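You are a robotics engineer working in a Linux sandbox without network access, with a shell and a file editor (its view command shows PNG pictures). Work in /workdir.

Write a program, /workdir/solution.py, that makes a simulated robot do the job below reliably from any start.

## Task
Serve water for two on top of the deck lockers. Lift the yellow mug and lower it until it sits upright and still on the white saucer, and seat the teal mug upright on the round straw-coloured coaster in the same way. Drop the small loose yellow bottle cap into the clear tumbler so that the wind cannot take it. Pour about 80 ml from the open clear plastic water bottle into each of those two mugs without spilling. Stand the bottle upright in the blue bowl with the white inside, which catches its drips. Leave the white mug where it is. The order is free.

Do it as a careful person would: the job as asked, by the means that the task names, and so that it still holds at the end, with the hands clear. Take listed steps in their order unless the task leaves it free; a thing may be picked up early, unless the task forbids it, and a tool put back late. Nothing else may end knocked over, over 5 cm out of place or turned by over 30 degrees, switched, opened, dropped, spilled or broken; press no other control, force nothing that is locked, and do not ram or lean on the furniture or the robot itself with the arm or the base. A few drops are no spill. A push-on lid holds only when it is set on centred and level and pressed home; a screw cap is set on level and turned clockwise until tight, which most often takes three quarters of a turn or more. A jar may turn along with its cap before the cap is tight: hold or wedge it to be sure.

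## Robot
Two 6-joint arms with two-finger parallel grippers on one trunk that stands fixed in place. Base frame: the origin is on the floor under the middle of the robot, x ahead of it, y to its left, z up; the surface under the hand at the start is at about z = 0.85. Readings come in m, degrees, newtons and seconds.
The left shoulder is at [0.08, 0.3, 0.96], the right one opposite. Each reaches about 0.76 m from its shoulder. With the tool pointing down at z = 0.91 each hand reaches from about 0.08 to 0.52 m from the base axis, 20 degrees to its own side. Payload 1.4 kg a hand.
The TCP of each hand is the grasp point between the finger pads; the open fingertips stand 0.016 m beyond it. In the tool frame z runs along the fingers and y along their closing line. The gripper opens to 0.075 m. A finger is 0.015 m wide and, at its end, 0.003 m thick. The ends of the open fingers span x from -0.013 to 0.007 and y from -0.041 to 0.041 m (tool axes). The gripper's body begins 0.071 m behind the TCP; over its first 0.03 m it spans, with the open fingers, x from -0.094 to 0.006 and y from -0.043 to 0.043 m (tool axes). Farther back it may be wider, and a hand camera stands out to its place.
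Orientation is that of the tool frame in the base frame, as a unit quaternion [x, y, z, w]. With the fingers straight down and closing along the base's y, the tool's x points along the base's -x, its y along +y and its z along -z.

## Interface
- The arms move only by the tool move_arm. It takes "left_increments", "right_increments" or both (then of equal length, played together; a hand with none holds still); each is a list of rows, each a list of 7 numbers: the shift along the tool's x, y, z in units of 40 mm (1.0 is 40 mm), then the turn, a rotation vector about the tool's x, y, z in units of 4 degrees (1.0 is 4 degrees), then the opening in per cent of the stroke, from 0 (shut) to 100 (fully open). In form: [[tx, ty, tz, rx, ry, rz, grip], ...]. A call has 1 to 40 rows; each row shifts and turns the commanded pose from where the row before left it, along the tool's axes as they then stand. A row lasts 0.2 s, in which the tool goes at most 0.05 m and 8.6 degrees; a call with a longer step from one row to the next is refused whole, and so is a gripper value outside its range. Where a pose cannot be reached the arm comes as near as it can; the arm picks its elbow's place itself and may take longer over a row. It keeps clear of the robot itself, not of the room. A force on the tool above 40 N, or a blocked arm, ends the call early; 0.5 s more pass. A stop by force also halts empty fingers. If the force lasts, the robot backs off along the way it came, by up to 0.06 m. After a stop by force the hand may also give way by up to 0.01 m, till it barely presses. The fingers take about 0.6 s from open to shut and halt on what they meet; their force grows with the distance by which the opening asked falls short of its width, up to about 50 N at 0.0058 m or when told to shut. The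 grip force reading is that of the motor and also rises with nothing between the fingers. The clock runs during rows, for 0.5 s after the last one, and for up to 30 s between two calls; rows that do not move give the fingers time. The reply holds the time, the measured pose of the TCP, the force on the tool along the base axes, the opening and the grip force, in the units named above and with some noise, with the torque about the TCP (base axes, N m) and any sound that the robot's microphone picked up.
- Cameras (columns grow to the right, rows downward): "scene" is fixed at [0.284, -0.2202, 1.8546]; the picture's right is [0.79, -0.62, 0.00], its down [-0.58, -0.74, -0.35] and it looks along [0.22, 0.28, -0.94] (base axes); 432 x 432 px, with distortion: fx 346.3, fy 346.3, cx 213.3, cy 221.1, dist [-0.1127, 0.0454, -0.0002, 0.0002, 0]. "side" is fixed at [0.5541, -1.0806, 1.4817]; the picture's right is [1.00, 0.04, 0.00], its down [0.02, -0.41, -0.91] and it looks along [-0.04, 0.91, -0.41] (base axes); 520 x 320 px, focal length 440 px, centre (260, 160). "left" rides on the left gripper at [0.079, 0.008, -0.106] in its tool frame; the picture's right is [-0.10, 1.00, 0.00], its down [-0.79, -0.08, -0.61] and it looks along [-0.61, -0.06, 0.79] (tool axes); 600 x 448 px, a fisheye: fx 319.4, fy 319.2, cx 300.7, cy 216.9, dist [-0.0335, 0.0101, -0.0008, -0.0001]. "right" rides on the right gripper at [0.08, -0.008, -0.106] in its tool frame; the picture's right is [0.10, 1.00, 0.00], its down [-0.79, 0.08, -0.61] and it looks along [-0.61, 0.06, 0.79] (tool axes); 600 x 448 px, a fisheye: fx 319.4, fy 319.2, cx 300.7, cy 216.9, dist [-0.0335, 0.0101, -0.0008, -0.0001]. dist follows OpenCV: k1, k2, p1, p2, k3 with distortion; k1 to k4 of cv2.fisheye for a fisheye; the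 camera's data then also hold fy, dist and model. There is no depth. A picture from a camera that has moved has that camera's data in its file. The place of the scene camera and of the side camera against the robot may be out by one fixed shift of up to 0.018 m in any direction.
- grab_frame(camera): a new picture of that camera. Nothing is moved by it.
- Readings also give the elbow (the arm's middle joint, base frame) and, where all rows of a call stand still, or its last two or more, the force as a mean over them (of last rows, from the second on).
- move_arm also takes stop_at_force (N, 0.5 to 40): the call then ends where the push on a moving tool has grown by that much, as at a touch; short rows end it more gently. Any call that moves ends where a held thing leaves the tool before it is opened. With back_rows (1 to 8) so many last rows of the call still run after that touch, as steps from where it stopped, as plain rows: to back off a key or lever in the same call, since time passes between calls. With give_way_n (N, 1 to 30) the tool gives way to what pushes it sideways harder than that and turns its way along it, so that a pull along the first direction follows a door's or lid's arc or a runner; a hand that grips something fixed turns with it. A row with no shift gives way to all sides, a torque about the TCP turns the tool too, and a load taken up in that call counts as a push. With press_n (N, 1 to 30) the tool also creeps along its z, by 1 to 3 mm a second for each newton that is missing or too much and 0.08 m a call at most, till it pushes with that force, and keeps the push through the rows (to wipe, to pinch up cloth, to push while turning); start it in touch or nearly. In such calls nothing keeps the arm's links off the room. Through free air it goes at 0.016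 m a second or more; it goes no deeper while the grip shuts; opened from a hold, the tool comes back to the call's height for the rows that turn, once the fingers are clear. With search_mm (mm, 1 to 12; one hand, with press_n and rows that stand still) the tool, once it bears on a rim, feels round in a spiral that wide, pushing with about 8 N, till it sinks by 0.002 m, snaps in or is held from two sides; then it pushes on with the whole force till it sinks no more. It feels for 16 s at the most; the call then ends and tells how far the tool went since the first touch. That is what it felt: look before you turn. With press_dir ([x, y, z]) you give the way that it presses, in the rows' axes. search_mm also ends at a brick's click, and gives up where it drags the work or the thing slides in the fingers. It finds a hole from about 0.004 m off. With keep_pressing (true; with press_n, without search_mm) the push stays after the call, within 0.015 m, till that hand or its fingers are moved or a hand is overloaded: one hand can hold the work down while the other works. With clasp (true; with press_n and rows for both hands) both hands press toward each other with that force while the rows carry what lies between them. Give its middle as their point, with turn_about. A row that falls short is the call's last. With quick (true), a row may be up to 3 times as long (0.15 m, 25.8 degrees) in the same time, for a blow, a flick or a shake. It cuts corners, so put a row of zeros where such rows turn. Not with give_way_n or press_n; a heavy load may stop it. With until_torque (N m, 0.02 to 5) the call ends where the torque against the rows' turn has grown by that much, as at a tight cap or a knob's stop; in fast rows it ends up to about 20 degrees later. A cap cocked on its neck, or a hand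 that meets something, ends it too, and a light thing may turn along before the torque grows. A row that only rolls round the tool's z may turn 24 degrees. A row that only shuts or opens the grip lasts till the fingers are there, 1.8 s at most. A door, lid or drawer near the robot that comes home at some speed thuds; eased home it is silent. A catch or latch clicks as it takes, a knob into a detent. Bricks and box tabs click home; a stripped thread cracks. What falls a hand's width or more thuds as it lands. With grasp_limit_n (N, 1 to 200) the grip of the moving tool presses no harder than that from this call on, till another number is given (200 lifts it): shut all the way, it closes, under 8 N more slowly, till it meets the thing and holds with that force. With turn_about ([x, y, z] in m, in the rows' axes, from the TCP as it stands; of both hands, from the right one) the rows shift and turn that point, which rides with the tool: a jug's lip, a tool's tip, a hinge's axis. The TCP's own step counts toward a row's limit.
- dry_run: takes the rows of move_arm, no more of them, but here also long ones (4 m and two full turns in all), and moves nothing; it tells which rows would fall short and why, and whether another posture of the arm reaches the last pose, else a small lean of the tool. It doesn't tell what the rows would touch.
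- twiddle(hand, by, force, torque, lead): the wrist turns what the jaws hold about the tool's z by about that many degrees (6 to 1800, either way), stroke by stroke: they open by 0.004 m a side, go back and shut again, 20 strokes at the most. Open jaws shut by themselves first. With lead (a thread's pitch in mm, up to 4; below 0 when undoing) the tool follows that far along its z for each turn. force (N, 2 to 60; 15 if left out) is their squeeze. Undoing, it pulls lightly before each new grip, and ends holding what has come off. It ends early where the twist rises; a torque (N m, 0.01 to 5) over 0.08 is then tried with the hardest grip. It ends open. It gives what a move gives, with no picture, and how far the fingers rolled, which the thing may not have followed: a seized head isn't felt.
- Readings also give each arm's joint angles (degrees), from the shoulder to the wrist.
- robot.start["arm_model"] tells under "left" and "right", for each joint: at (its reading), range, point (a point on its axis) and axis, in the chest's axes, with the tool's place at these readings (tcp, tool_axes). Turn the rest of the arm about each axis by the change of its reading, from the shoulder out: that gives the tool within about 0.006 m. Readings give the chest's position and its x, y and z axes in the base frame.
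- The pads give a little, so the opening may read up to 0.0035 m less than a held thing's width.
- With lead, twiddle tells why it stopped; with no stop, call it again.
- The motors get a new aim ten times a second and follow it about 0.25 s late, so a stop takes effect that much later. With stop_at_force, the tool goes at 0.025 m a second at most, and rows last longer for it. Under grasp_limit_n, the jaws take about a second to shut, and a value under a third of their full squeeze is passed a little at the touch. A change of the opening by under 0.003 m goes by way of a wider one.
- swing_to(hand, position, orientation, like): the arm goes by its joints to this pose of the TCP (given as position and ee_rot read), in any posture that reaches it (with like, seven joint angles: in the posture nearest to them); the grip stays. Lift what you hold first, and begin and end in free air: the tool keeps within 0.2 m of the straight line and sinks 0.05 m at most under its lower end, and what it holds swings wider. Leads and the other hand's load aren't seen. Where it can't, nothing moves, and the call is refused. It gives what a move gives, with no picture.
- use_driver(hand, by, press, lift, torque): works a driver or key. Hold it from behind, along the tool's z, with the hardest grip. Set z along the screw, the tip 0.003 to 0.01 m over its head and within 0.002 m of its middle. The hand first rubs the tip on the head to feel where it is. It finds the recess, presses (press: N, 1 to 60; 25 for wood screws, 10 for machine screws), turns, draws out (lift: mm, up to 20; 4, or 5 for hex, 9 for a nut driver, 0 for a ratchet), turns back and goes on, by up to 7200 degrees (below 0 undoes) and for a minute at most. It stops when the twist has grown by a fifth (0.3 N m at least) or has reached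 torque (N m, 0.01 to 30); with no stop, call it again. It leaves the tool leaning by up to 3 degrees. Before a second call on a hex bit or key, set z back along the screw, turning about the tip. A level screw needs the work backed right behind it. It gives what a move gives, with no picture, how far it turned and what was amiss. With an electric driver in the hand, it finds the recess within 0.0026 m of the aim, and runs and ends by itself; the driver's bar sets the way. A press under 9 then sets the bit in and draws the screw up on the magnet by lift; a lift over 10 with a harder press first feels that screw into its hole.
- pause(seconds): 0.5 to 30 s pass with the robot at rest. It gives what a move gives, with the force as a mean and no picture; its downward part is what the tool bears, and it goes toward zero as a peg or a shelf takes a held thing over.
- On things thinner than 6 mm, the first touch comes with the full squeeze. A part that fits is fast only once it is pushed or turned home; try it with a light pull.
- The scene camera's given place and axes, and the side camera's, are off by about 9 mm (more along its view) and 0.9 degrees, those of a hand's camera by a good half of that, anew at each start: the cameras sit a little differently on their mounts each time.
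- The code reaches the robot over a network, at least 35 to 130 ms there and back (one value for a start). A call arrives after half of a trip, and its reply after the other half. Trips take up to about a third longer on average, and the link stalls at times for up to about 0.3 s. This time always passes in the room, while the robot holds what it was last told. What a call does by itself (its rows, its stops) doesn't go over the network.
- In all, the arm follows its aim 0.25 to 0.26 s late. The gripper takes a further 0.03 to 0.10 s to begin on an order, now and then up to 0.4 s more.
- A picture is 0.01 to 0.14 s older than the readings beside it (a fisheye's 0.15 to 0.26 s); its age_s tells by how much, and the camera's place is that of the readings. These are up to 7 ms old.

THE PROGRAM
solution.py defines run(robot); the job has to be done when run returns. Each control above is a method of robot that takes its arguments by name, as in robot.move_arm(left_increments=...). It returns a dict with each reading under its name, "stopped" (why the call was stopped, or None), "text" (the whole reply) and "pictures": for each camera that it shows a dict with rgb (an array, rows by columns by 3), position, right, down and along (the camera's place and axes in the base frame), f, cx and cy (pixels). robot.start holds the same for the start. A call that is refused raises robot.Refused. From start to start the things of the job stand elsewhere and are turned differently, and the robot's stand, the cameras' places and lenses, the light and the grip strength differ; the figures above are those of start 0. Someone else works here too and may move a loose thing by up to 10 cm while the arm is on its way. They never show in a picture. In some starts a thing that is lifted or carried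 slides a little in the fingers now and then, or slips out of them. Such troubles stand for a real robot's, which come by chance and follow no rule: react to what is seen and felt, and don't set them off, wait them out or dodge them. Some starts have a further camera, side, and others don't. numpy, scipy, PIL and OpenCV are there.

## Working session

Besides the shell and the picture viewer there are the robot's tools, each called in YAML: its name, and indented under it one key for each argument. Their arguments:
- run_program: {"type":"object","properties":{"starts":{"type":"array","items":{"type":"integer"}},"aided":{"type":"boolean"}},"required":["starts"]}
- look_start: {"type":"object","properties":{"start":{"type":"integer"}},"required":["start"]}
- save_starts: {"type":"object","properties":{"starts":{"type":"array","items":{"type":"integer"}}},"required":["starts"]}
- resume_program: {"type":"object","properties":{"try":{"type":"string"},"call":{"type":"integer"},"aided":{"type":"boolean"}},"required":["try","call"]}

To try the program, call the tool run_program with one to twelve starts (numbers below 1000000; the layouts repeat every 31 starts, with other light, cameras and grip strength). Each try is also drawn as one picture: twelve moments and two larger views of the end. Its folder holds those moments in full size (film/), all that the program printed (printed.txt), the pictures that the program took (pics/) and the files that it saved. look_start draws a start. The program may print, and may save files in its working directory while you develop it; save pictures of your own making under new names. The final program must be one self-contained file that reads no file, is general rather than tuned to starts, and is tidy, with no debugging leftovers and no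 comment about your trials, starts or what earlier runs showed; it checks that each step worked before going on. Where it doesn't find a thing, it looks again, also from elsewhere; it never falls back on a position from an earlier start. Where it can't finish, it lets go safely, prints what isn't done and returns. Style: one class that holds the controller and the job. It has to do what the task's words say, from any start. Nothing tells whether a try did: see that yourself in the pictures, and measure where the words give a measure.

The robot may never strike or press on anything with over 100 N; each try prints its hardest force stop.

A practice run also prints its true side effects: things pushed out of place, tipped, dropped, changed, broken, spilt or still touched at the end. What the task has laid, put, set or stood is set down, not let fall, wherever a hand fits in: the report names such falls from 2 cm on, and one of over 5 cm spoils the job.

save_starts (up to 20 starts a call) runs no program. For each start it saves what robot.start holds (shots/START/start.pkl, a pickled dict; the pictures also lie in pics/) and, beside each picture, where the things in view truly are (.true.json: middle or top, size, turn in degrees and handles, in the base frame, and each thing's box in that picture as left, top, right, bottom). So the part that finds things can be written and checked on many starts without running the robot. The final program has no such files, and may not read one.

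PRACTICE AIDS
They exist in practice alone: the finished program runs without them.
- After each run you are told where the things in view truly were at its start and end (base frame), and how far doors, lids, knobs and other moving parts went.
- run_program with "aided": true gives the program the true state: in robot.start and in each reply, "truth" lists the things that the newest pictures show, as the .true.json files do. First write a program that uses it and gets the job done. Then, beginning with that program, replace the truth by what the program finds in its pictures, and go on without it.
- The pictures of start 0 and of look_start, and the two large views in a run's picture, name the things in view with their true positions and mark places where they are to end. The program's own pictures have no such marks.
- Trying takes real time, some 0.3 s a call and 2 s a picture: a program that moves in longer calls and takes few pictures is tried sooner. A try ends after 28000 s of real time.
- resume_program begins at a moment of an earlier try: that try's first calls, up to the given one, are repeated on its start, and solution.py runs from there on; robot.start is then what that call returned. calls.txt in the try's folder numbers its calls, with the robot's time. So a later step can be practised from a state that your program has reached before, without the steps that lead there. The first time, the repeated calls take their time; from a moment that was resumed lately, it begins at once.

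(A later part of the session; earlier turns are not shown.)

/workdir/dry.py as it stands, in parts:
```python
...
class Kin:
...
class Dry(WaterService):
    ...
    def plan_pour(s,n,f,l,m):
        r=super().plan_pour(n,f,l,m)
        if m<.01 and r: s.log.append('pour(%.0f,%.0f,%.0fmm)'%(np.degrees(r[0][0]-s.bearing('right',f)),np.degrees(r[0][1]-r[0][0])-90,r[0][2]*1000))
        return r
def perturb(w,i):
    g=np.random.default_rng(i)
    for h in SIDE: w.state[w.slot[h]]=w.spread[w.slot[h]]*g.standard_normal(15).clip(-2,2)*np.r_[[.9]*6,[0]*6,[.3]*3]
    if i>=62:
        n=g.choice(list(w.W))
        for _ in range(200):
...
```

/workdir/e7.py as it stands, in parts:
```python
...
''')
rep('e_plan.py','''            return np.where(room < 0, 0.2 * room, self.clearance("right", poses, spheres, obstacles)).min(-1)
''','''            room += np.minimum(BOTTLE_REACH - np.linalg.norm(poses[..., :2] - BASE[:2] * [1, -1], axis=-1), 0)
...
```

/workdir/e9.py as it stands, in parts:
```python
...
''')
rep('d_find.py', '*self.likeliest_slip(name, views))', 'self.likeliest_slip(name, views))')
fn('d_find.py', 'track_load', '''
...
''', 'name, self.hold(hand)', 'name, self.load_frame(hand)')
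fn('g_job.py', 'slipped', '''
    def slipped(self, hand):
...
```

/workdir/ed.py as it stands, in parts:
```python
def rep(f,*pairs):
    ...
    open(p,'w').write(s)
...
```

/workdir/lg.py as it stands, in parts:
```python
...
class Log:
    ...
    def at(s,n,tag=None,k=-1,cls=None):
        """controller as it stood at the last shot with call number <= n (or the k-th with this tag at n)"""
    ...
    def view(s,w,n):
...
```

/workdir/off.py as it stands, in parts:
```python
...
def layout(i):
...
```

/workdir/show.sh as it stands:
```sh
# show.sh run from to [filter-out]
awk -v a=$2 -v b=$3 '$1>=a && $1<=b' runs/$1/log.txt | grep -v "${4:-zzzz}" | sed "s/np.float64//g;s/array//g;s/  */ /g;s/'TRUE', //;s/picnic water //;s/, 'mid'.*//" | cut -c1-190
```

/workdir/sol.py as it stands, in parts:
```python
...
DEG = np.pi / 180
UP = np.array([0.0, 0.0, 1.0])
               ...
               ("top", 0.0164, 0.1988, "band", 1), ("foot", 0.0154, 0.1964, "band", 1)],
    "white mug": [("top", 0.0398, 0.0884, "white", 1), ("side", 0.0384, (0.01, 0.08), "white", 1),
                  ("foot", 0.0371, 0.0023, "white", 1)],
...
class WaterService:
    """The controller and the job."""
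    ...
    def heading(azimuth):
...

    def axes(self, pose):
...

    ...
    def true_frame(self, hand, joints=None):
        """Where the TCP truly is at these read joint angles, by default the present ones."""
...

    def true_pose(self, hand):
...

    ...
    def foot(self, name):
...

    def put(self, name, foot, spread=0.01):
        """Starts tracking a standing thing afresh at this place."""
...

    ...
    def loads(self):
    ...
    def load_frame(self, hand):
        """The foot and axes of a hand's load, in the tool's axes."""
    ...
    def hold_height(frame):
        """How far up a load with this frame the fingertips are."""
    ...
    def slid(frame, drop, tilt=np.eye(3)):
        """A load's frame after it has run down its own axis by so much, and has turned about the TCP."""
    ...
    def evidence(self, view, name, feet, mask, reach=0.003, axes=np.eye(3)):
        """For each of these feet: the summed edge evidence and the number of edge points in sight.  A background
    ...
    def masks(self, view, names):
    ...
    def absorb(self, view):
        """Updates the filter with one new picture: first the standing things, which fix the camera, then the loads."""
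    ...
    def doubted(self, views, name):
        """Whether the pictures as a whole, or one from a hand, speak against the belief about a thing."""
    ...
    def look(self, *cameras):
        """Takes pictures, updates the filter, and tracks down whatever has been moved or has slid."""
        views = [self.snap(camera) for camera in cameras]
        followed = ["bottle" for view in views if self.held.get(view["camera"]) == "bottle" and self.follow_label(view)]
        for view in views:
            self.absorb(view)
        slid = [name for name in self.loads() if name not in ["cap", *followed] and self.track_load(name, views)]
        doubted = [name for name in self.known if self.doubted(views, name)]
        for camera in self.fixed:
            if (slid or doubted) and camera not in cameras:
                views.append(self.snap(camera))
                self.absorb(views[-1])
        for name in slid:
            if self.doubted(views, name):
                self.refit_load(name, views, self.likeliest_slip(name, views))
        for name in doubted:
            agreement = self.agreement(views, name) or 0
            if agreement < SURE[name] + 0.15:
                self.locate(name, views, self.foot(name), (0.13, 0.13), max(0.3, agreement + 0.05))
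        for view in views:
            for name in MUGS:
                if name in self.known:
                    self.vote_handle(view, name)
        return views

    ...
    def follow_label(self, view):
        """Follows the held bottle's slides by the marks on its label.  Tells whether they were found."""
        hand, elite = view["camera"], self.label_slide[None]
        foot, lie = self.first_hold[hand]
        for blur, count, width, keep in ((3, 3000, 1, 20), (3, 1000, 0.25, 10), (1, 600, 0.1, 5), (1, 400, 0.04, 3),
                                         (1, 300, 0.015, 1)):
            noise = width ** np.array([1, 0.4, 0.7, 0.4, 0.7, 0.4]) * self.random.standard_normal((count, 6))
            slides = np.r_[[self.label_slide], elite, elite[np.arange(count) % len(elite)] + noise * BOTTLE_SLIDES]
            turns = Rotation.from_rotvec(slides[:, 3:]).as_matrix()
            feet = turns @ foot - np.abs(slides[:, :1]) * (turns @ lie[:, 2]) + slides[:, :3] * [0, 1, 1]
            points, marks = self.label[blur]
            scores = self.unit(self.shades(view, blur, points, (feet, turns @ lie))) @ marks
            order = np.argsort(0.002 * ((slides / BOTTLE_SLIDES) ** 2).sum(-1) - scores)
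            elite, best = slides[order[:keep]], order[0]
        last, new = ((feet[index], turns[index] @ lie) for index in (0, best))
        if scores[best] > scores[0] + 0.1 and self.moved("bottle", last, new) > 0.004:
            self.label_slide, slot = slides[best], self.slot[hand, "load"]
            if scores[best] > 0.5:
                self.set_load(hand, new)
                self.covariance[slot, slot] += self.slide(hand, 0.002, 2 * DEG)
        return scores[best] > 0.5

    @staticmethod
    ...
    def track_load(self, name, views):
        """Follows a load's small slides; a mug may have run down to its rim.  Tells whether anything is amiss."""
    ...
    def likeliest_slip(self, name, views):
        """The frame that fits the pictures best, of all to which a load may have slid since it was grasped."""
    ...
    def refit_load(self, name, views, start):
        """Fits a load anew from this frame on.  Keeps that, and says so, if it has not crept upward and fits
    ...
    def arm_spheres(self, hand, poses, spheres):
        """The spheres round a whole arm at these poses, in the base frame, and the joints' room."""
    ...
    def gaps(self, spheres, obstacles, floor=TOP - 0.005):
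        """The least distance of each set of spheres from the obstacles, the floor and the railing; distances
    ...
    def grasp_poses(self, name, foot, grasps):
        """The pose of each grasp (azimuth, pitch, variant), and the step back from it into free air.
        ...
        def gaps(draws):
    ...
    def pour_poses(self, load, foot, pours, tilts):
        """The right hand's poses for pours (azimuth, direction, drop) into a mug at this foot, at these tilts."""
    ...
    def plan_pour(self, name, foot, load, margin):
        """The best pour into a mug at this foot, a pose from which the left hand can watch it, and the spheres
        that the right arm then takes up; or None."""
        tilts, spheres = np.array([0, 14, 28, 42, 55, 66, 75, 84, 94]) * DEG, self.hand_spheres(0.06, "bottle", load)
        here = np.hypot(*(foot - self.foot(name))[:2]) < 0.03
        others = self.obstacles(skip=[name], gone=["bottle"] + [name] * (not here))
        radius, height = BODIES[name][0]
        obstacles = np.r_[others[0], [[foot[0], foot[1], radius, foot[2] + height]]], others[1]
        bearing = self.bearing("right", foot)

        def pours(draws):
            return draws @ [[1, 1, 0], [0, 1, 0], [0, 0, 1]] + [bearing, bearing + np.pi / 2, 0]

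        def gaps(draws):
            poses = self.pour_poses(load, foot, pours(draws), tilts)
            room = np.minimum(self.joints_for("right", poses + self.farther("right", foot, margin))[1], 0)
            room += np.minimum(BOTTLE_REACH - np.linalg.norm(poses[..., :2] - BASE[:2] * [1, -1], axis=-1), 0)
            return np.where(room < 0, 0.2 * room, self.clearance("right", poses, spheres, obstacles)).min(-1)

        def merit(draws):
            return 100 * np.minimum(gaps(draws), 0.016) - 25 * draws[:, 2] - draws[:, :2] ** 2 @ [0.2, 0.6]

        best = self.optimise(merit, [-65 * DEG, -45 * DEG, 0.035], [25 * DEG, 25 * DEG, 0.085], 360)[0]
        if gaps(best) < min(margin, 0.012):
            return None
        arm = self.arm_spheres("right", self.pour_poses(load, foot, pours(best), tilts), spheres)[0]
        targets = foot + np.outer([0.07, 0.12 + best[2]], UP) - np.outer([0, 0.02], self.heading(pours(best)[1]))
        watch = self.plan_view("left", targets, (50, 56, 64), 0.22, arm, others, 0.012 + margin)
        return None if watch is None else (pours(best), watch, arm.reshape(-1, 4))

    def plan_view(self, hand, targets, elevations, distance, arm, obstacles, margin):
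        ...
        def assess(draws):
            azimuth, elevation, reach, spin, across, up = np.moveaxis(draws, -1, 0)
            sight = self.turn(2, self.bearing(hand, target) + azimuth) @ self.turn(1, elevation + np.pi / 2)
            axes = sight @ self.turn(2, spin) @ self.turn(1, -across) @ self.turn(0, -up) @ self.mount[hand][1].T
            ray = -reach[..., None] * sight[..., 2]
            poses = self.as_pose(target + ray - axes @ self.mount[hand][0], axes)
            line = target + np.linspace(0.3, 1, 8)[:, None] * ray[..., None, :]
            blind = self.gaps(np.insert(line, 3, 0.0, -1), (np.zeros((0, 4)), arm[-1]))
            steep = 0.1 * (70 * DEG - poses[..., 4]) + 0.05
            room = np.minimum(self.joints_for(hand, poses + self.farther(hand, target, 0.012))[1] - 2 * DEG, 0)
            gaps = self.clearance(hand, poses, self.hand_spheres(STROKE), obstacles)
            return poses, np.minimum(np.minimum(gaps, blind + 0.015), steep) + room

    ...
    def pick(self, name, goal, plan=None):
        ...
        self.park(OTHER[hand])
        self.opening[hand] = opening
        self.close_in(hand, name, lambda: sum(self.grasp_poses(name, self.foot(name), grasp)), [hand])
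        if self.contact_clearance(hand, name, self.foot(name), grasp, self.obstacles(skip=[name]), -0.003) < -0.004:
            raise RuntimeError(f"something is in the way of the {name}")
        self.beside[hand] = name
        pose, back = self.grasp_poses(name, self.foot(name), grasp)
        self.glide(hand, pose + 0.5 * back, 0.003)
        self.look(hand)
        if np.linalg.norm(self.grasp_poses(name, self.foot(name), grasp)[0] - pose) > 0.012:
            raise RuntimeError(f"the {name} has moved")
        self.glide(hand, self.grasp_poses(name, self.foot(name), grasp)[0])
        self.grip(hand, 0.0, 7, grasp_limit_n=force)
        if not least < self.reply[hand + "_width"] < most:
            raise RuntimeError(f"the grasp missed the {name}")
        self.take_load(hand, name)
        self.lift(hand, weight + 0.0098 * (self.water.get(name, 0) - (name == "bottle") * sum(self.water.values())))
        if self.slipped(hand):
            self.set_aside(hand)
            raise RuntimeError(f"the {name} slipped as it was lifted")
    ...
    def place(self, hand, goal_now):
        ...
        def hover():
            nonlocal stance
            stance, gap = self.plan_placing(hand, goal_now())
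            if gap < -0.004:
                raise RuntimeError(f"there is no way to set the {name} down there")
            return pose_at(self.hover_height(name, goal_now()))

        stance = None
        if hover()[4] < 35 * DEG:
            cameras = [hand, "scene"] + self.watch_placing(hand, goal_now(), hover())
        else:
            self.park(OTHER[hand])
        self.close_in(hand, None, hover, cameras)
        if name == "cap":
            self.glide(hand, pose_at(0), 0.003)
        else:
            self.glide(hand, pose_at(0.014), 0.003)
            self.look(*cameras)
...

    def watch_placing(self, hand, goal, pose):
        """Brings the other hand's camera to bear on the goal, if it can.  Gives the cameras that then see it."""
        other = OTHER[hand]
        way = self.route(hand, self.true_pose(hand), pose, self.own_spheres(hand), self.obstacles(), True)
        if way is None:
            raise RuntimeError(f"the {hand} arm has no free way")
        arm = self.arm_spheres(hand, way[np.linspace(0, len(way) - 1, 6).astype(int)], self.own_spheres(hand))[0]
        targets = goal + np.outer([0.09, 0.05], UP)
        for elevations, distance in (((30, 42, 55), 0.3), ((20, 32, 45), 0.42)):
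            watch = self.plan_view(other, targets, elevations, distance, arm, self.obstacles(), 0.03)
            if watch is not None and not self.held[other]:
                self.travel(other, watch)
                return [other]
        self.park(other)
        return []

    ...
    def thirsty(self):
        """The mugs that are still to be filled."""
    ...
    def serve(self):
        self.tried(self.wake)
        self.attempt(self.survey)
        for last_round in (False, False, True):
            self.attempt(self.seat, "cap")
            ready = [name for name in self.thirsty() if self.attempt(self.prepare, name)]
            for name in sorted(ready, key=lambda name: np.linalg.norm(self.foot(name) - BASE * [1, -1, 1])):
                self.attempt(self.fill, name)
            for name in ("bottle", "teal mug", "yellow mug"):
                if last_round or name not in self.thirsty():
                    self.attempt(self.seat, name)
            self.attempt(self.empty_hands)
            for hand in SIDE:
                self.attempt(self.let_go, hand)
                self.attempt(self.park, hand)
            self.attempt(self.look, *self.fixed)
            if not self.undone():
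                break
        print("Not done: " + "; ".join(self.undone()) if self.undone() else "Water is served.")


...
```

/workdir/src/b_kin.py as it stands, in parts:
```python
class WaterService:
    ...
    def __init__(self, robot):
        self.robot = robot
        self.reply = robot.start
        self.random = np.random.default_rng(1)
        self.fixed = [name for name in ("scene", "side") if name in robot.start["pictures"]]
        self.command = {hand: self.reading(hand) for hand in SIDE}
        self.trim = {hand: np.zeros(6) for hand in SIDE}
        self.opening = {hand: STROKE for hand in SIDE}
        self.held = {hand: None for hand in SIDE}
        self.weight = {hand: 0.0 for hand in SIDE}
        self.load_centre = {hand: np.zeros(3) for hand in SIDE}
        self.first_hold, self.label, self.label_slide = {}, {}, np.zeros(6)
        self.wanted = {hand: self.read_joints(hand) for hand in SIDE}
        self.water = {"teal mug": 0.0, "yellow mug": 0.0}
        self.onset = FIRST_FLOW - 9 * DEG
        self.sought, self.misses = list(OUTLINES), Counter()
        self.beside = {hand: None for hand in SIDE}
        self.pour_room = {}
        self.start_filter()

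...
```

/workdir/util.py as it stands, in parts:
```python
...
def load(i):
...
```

View /workdir/v/a.png

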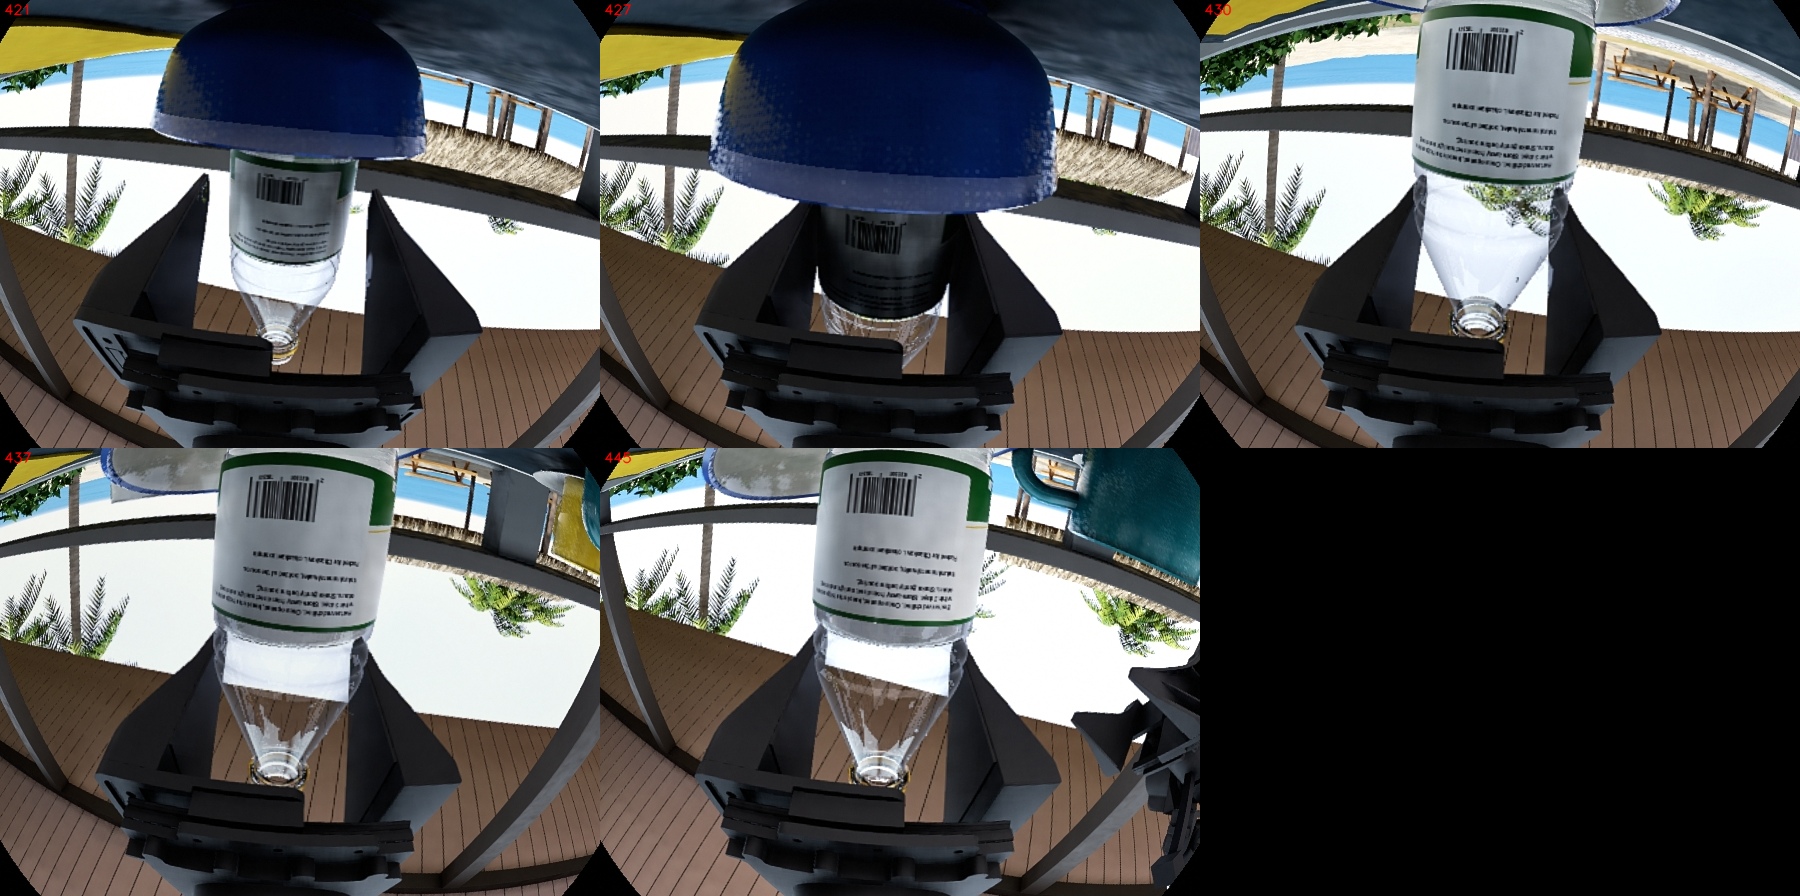

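```bash
cd /workdir; export OMP_NUM_THREADS=1; grep -B6 -A6 "LABEL False" runs/026_start224/log.txt | grep -v settle | cut -c1-220 | head -40; echo; grep -B2 -A4 "LABEL False" runs/025_start208/log.txt runs/025_start57/log.txt -h | grep "LABEL\|look\|load" | cut -c1-220 | head -30
```

```text
 89 172.2   look right tea81 bot76 yel87
 91 175.8   grip right 0.0 7
 92 178.1     -> width 0.0598 38.0 err [ 0.8 -0.2  0.2] None
 93 178.1   lift right 4.6
 96 182.7    LABEL False [-45.3  -0.8  -2.9] [-1.2  1.4 -0.9]
 98 182.7    WIDE bottle [130.8  -0.2  27.6] [-55.6  -0.1 -13.7]
 98 182.7    SLID bottle
 98 182.7    look right tea40 yel76 bot38
 98 182.7    look scene bow94 sau99 tea72 coa91 whi98 tum99 yel77 bot54
 98 182.7    look side bow91 sau99 tea45 coa92 whi30 tum45 yel81 bot58
 98 182.7      load bottle foot [ 527.7 -100.9   -1.5] tilt [0.4 1.5] inhand [134.4  -4.1  12. ] [-56.6   1.5  -9.1] W 3.9 w 57.9 run 47 ('TRUE', 'picnic water bottle', [0.531, -0.097, 0.957], 'tilt', 1, [0.85, 1.064], '
100 190.1   set_aside right
100 190.1    let_go right
105 192.8     LABEL False [-45.3  -0.8  -2.9] [-1.2  1.4 -0.9]
105 192.8     look right tea81 yel86 bot39
105 192.8     look scene bow95 sau99 tea72 coa91 whi98 tum99 yel77 bot56
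105 192.8     look side bow91 sau99 tea44 coa92 whi30 tum47 yel79 bot66
105 192.8       load bottle foot [ 525.8 -102.1    8.4] tilt [-0.2  0.6] inhand [135.1  -4.5  10.9] [-56.6   1.9  -8.8] W 3.9 w 57.9 run 48 ('TRUE', 'picnic water bottle', [0.528, -0.099, 0.967], 'tilt', 1, [0.859, 1.074
105 192.8     lower right [535.2 -98.6 985.2  20.9   8.8   1.9]
106 198.9       -> width 0.0579 38.3 err [-1.2  0.6 -2.9] [ 523.5 -102.1   -2.8]

216 458.6     load bottle foot [ 699.5 -237.    71.6] tilt [-13.4  50.1] inhand [93.  -1.9 27.8] [-53.9   0.  -19.5] W 3.7 w 58.2 run 15 ('TRUE', 'picnic water bottle', [0.675, -0.141, 0.964], 'tilt', 65, [0.881, 1.048],
219 464.9   LABEL False [24.5 -0.4 -5.2] [-0.8  3.2 -1.7]
219 464.9   look right coa64 tea42 bot53
219 464.9   look left sau99 coa64 tea69 yel98 bot54
219 464.9     load bottle foot [ 692.9 -239.5   82.7] tilt [-11.2  51.5] inhand [92.2 -2.  28.1] [-53.8   0.  -19.8] W 3.7 w 58.2 run 15 ('TRUE', 'picnic water bottle', [0.673, -0.14, 0.974], 'tilt', 67, [0.893, 1.056], 
226 482.1  LABEL False [24.5 -0.4 -5.2] [-0.8  3.2 -1.7]
226 482.1  look left sau99 coa66 tea69 yel98 bot50
226 482.1  look right coa68 tea37 bot56
226 482.1    load bottle foot [ 691.5 -228.9   70.4] tilt [-10.9  51.2] inhand [91.8 -2.  28.2] [-53.7   0.  -20. ] W 3.7 w 58.2 run 14 ('TRUE', 'picnic water bottle', [0.672, -0.129, 0.962], 'tilt', 66, [0.88, 1.045], '
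230 494.3  LABEL False [24.5 -0.4 -5.2] [-0.8  3.2 -1.7]
232 494.3  look left sau99 coa65 tea70 yel98 bot43
232 494.3  look right coa65 tea31 bot52
232 494.3  look scene bow89 sau99 whi96 tum83 tea46 yel71 bot73
232 494.3  look side bow97 sau99 tum61 tea76 yel75 bot62
203 443.9  LABEL False [-12.4   0.6  -1.9] [  0.3 -11.   -1.3]
205 443.9  look left sau97 tum95 yel89
205 443.9  look right tum57 yel77 bot49
205 443.9  look scene bow92 sau99 tea56 coa93 whi94 tum99 yel58 bot84
```

```bash
cd /workdir; export OMP_NUM_THREADS=1; cat > e4.py <<'EOF'
from lg import *
L=Log('026_start227')
for n,pics in ((430,[430]),(438,[437]),(438,[436,437]),(438,[436,437,438])):
    w=L.at(n,'after'); V=[L.view(w,k) for k in pics]
    f=w.likeliest_slip('bottle',V); print(pics,'drop %.0f'%(1000*(w.hold_height(f)-w.hold_height(w.first_hold['right']))),np.degrees(f[1][:,2]))
    r=w.refit_load('bottle',V,f); print('  refit',r,'%.0f'%(1000*(w.hold_height(w.load_frame('right'))-w.hold_height(w.first_hold['right']))))
w=L.at(430,'after'); v=L.view(w,430); first=w.first_hold['right']; pos,axes=w.true_frame('right')
drops=np.arange(0,0.08,0.004); feet,lie=w.slid(first,drops)
print(*w.evidence(v,'bottle',pos+feet@axes.T,w.masks(v,['bottle'])['bottle'],0.004,axes@lie),sep='\n')
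print(w.hold_height(first))
EOF
python e4.py
```

```text
[430] drop 12 [-55.8   0.  -12.9]
  refit False 0
[437] drop 58 [-54.2   0.  -18.7]
  refit True 57
[436, 437] drop 58 [-54.2   0.  -18.7]
  refit False 2
[436, 437, 438] drop 59 [-56.9   0.   -7. ]
  refit True 56
[-2.5 -4.1  4.6  9.5  0.4  1.3  1.1 -0.1  0.7  1.2 -1.7 -1.1  2.8 -3.2  6.2  9.7  6.1  4.1  2.  -0. ]
[ 6 12 19 23 27 27 27 27 27 27 27 27 27 33 38 33 34 33 32 32]
0.07276131885414462
```

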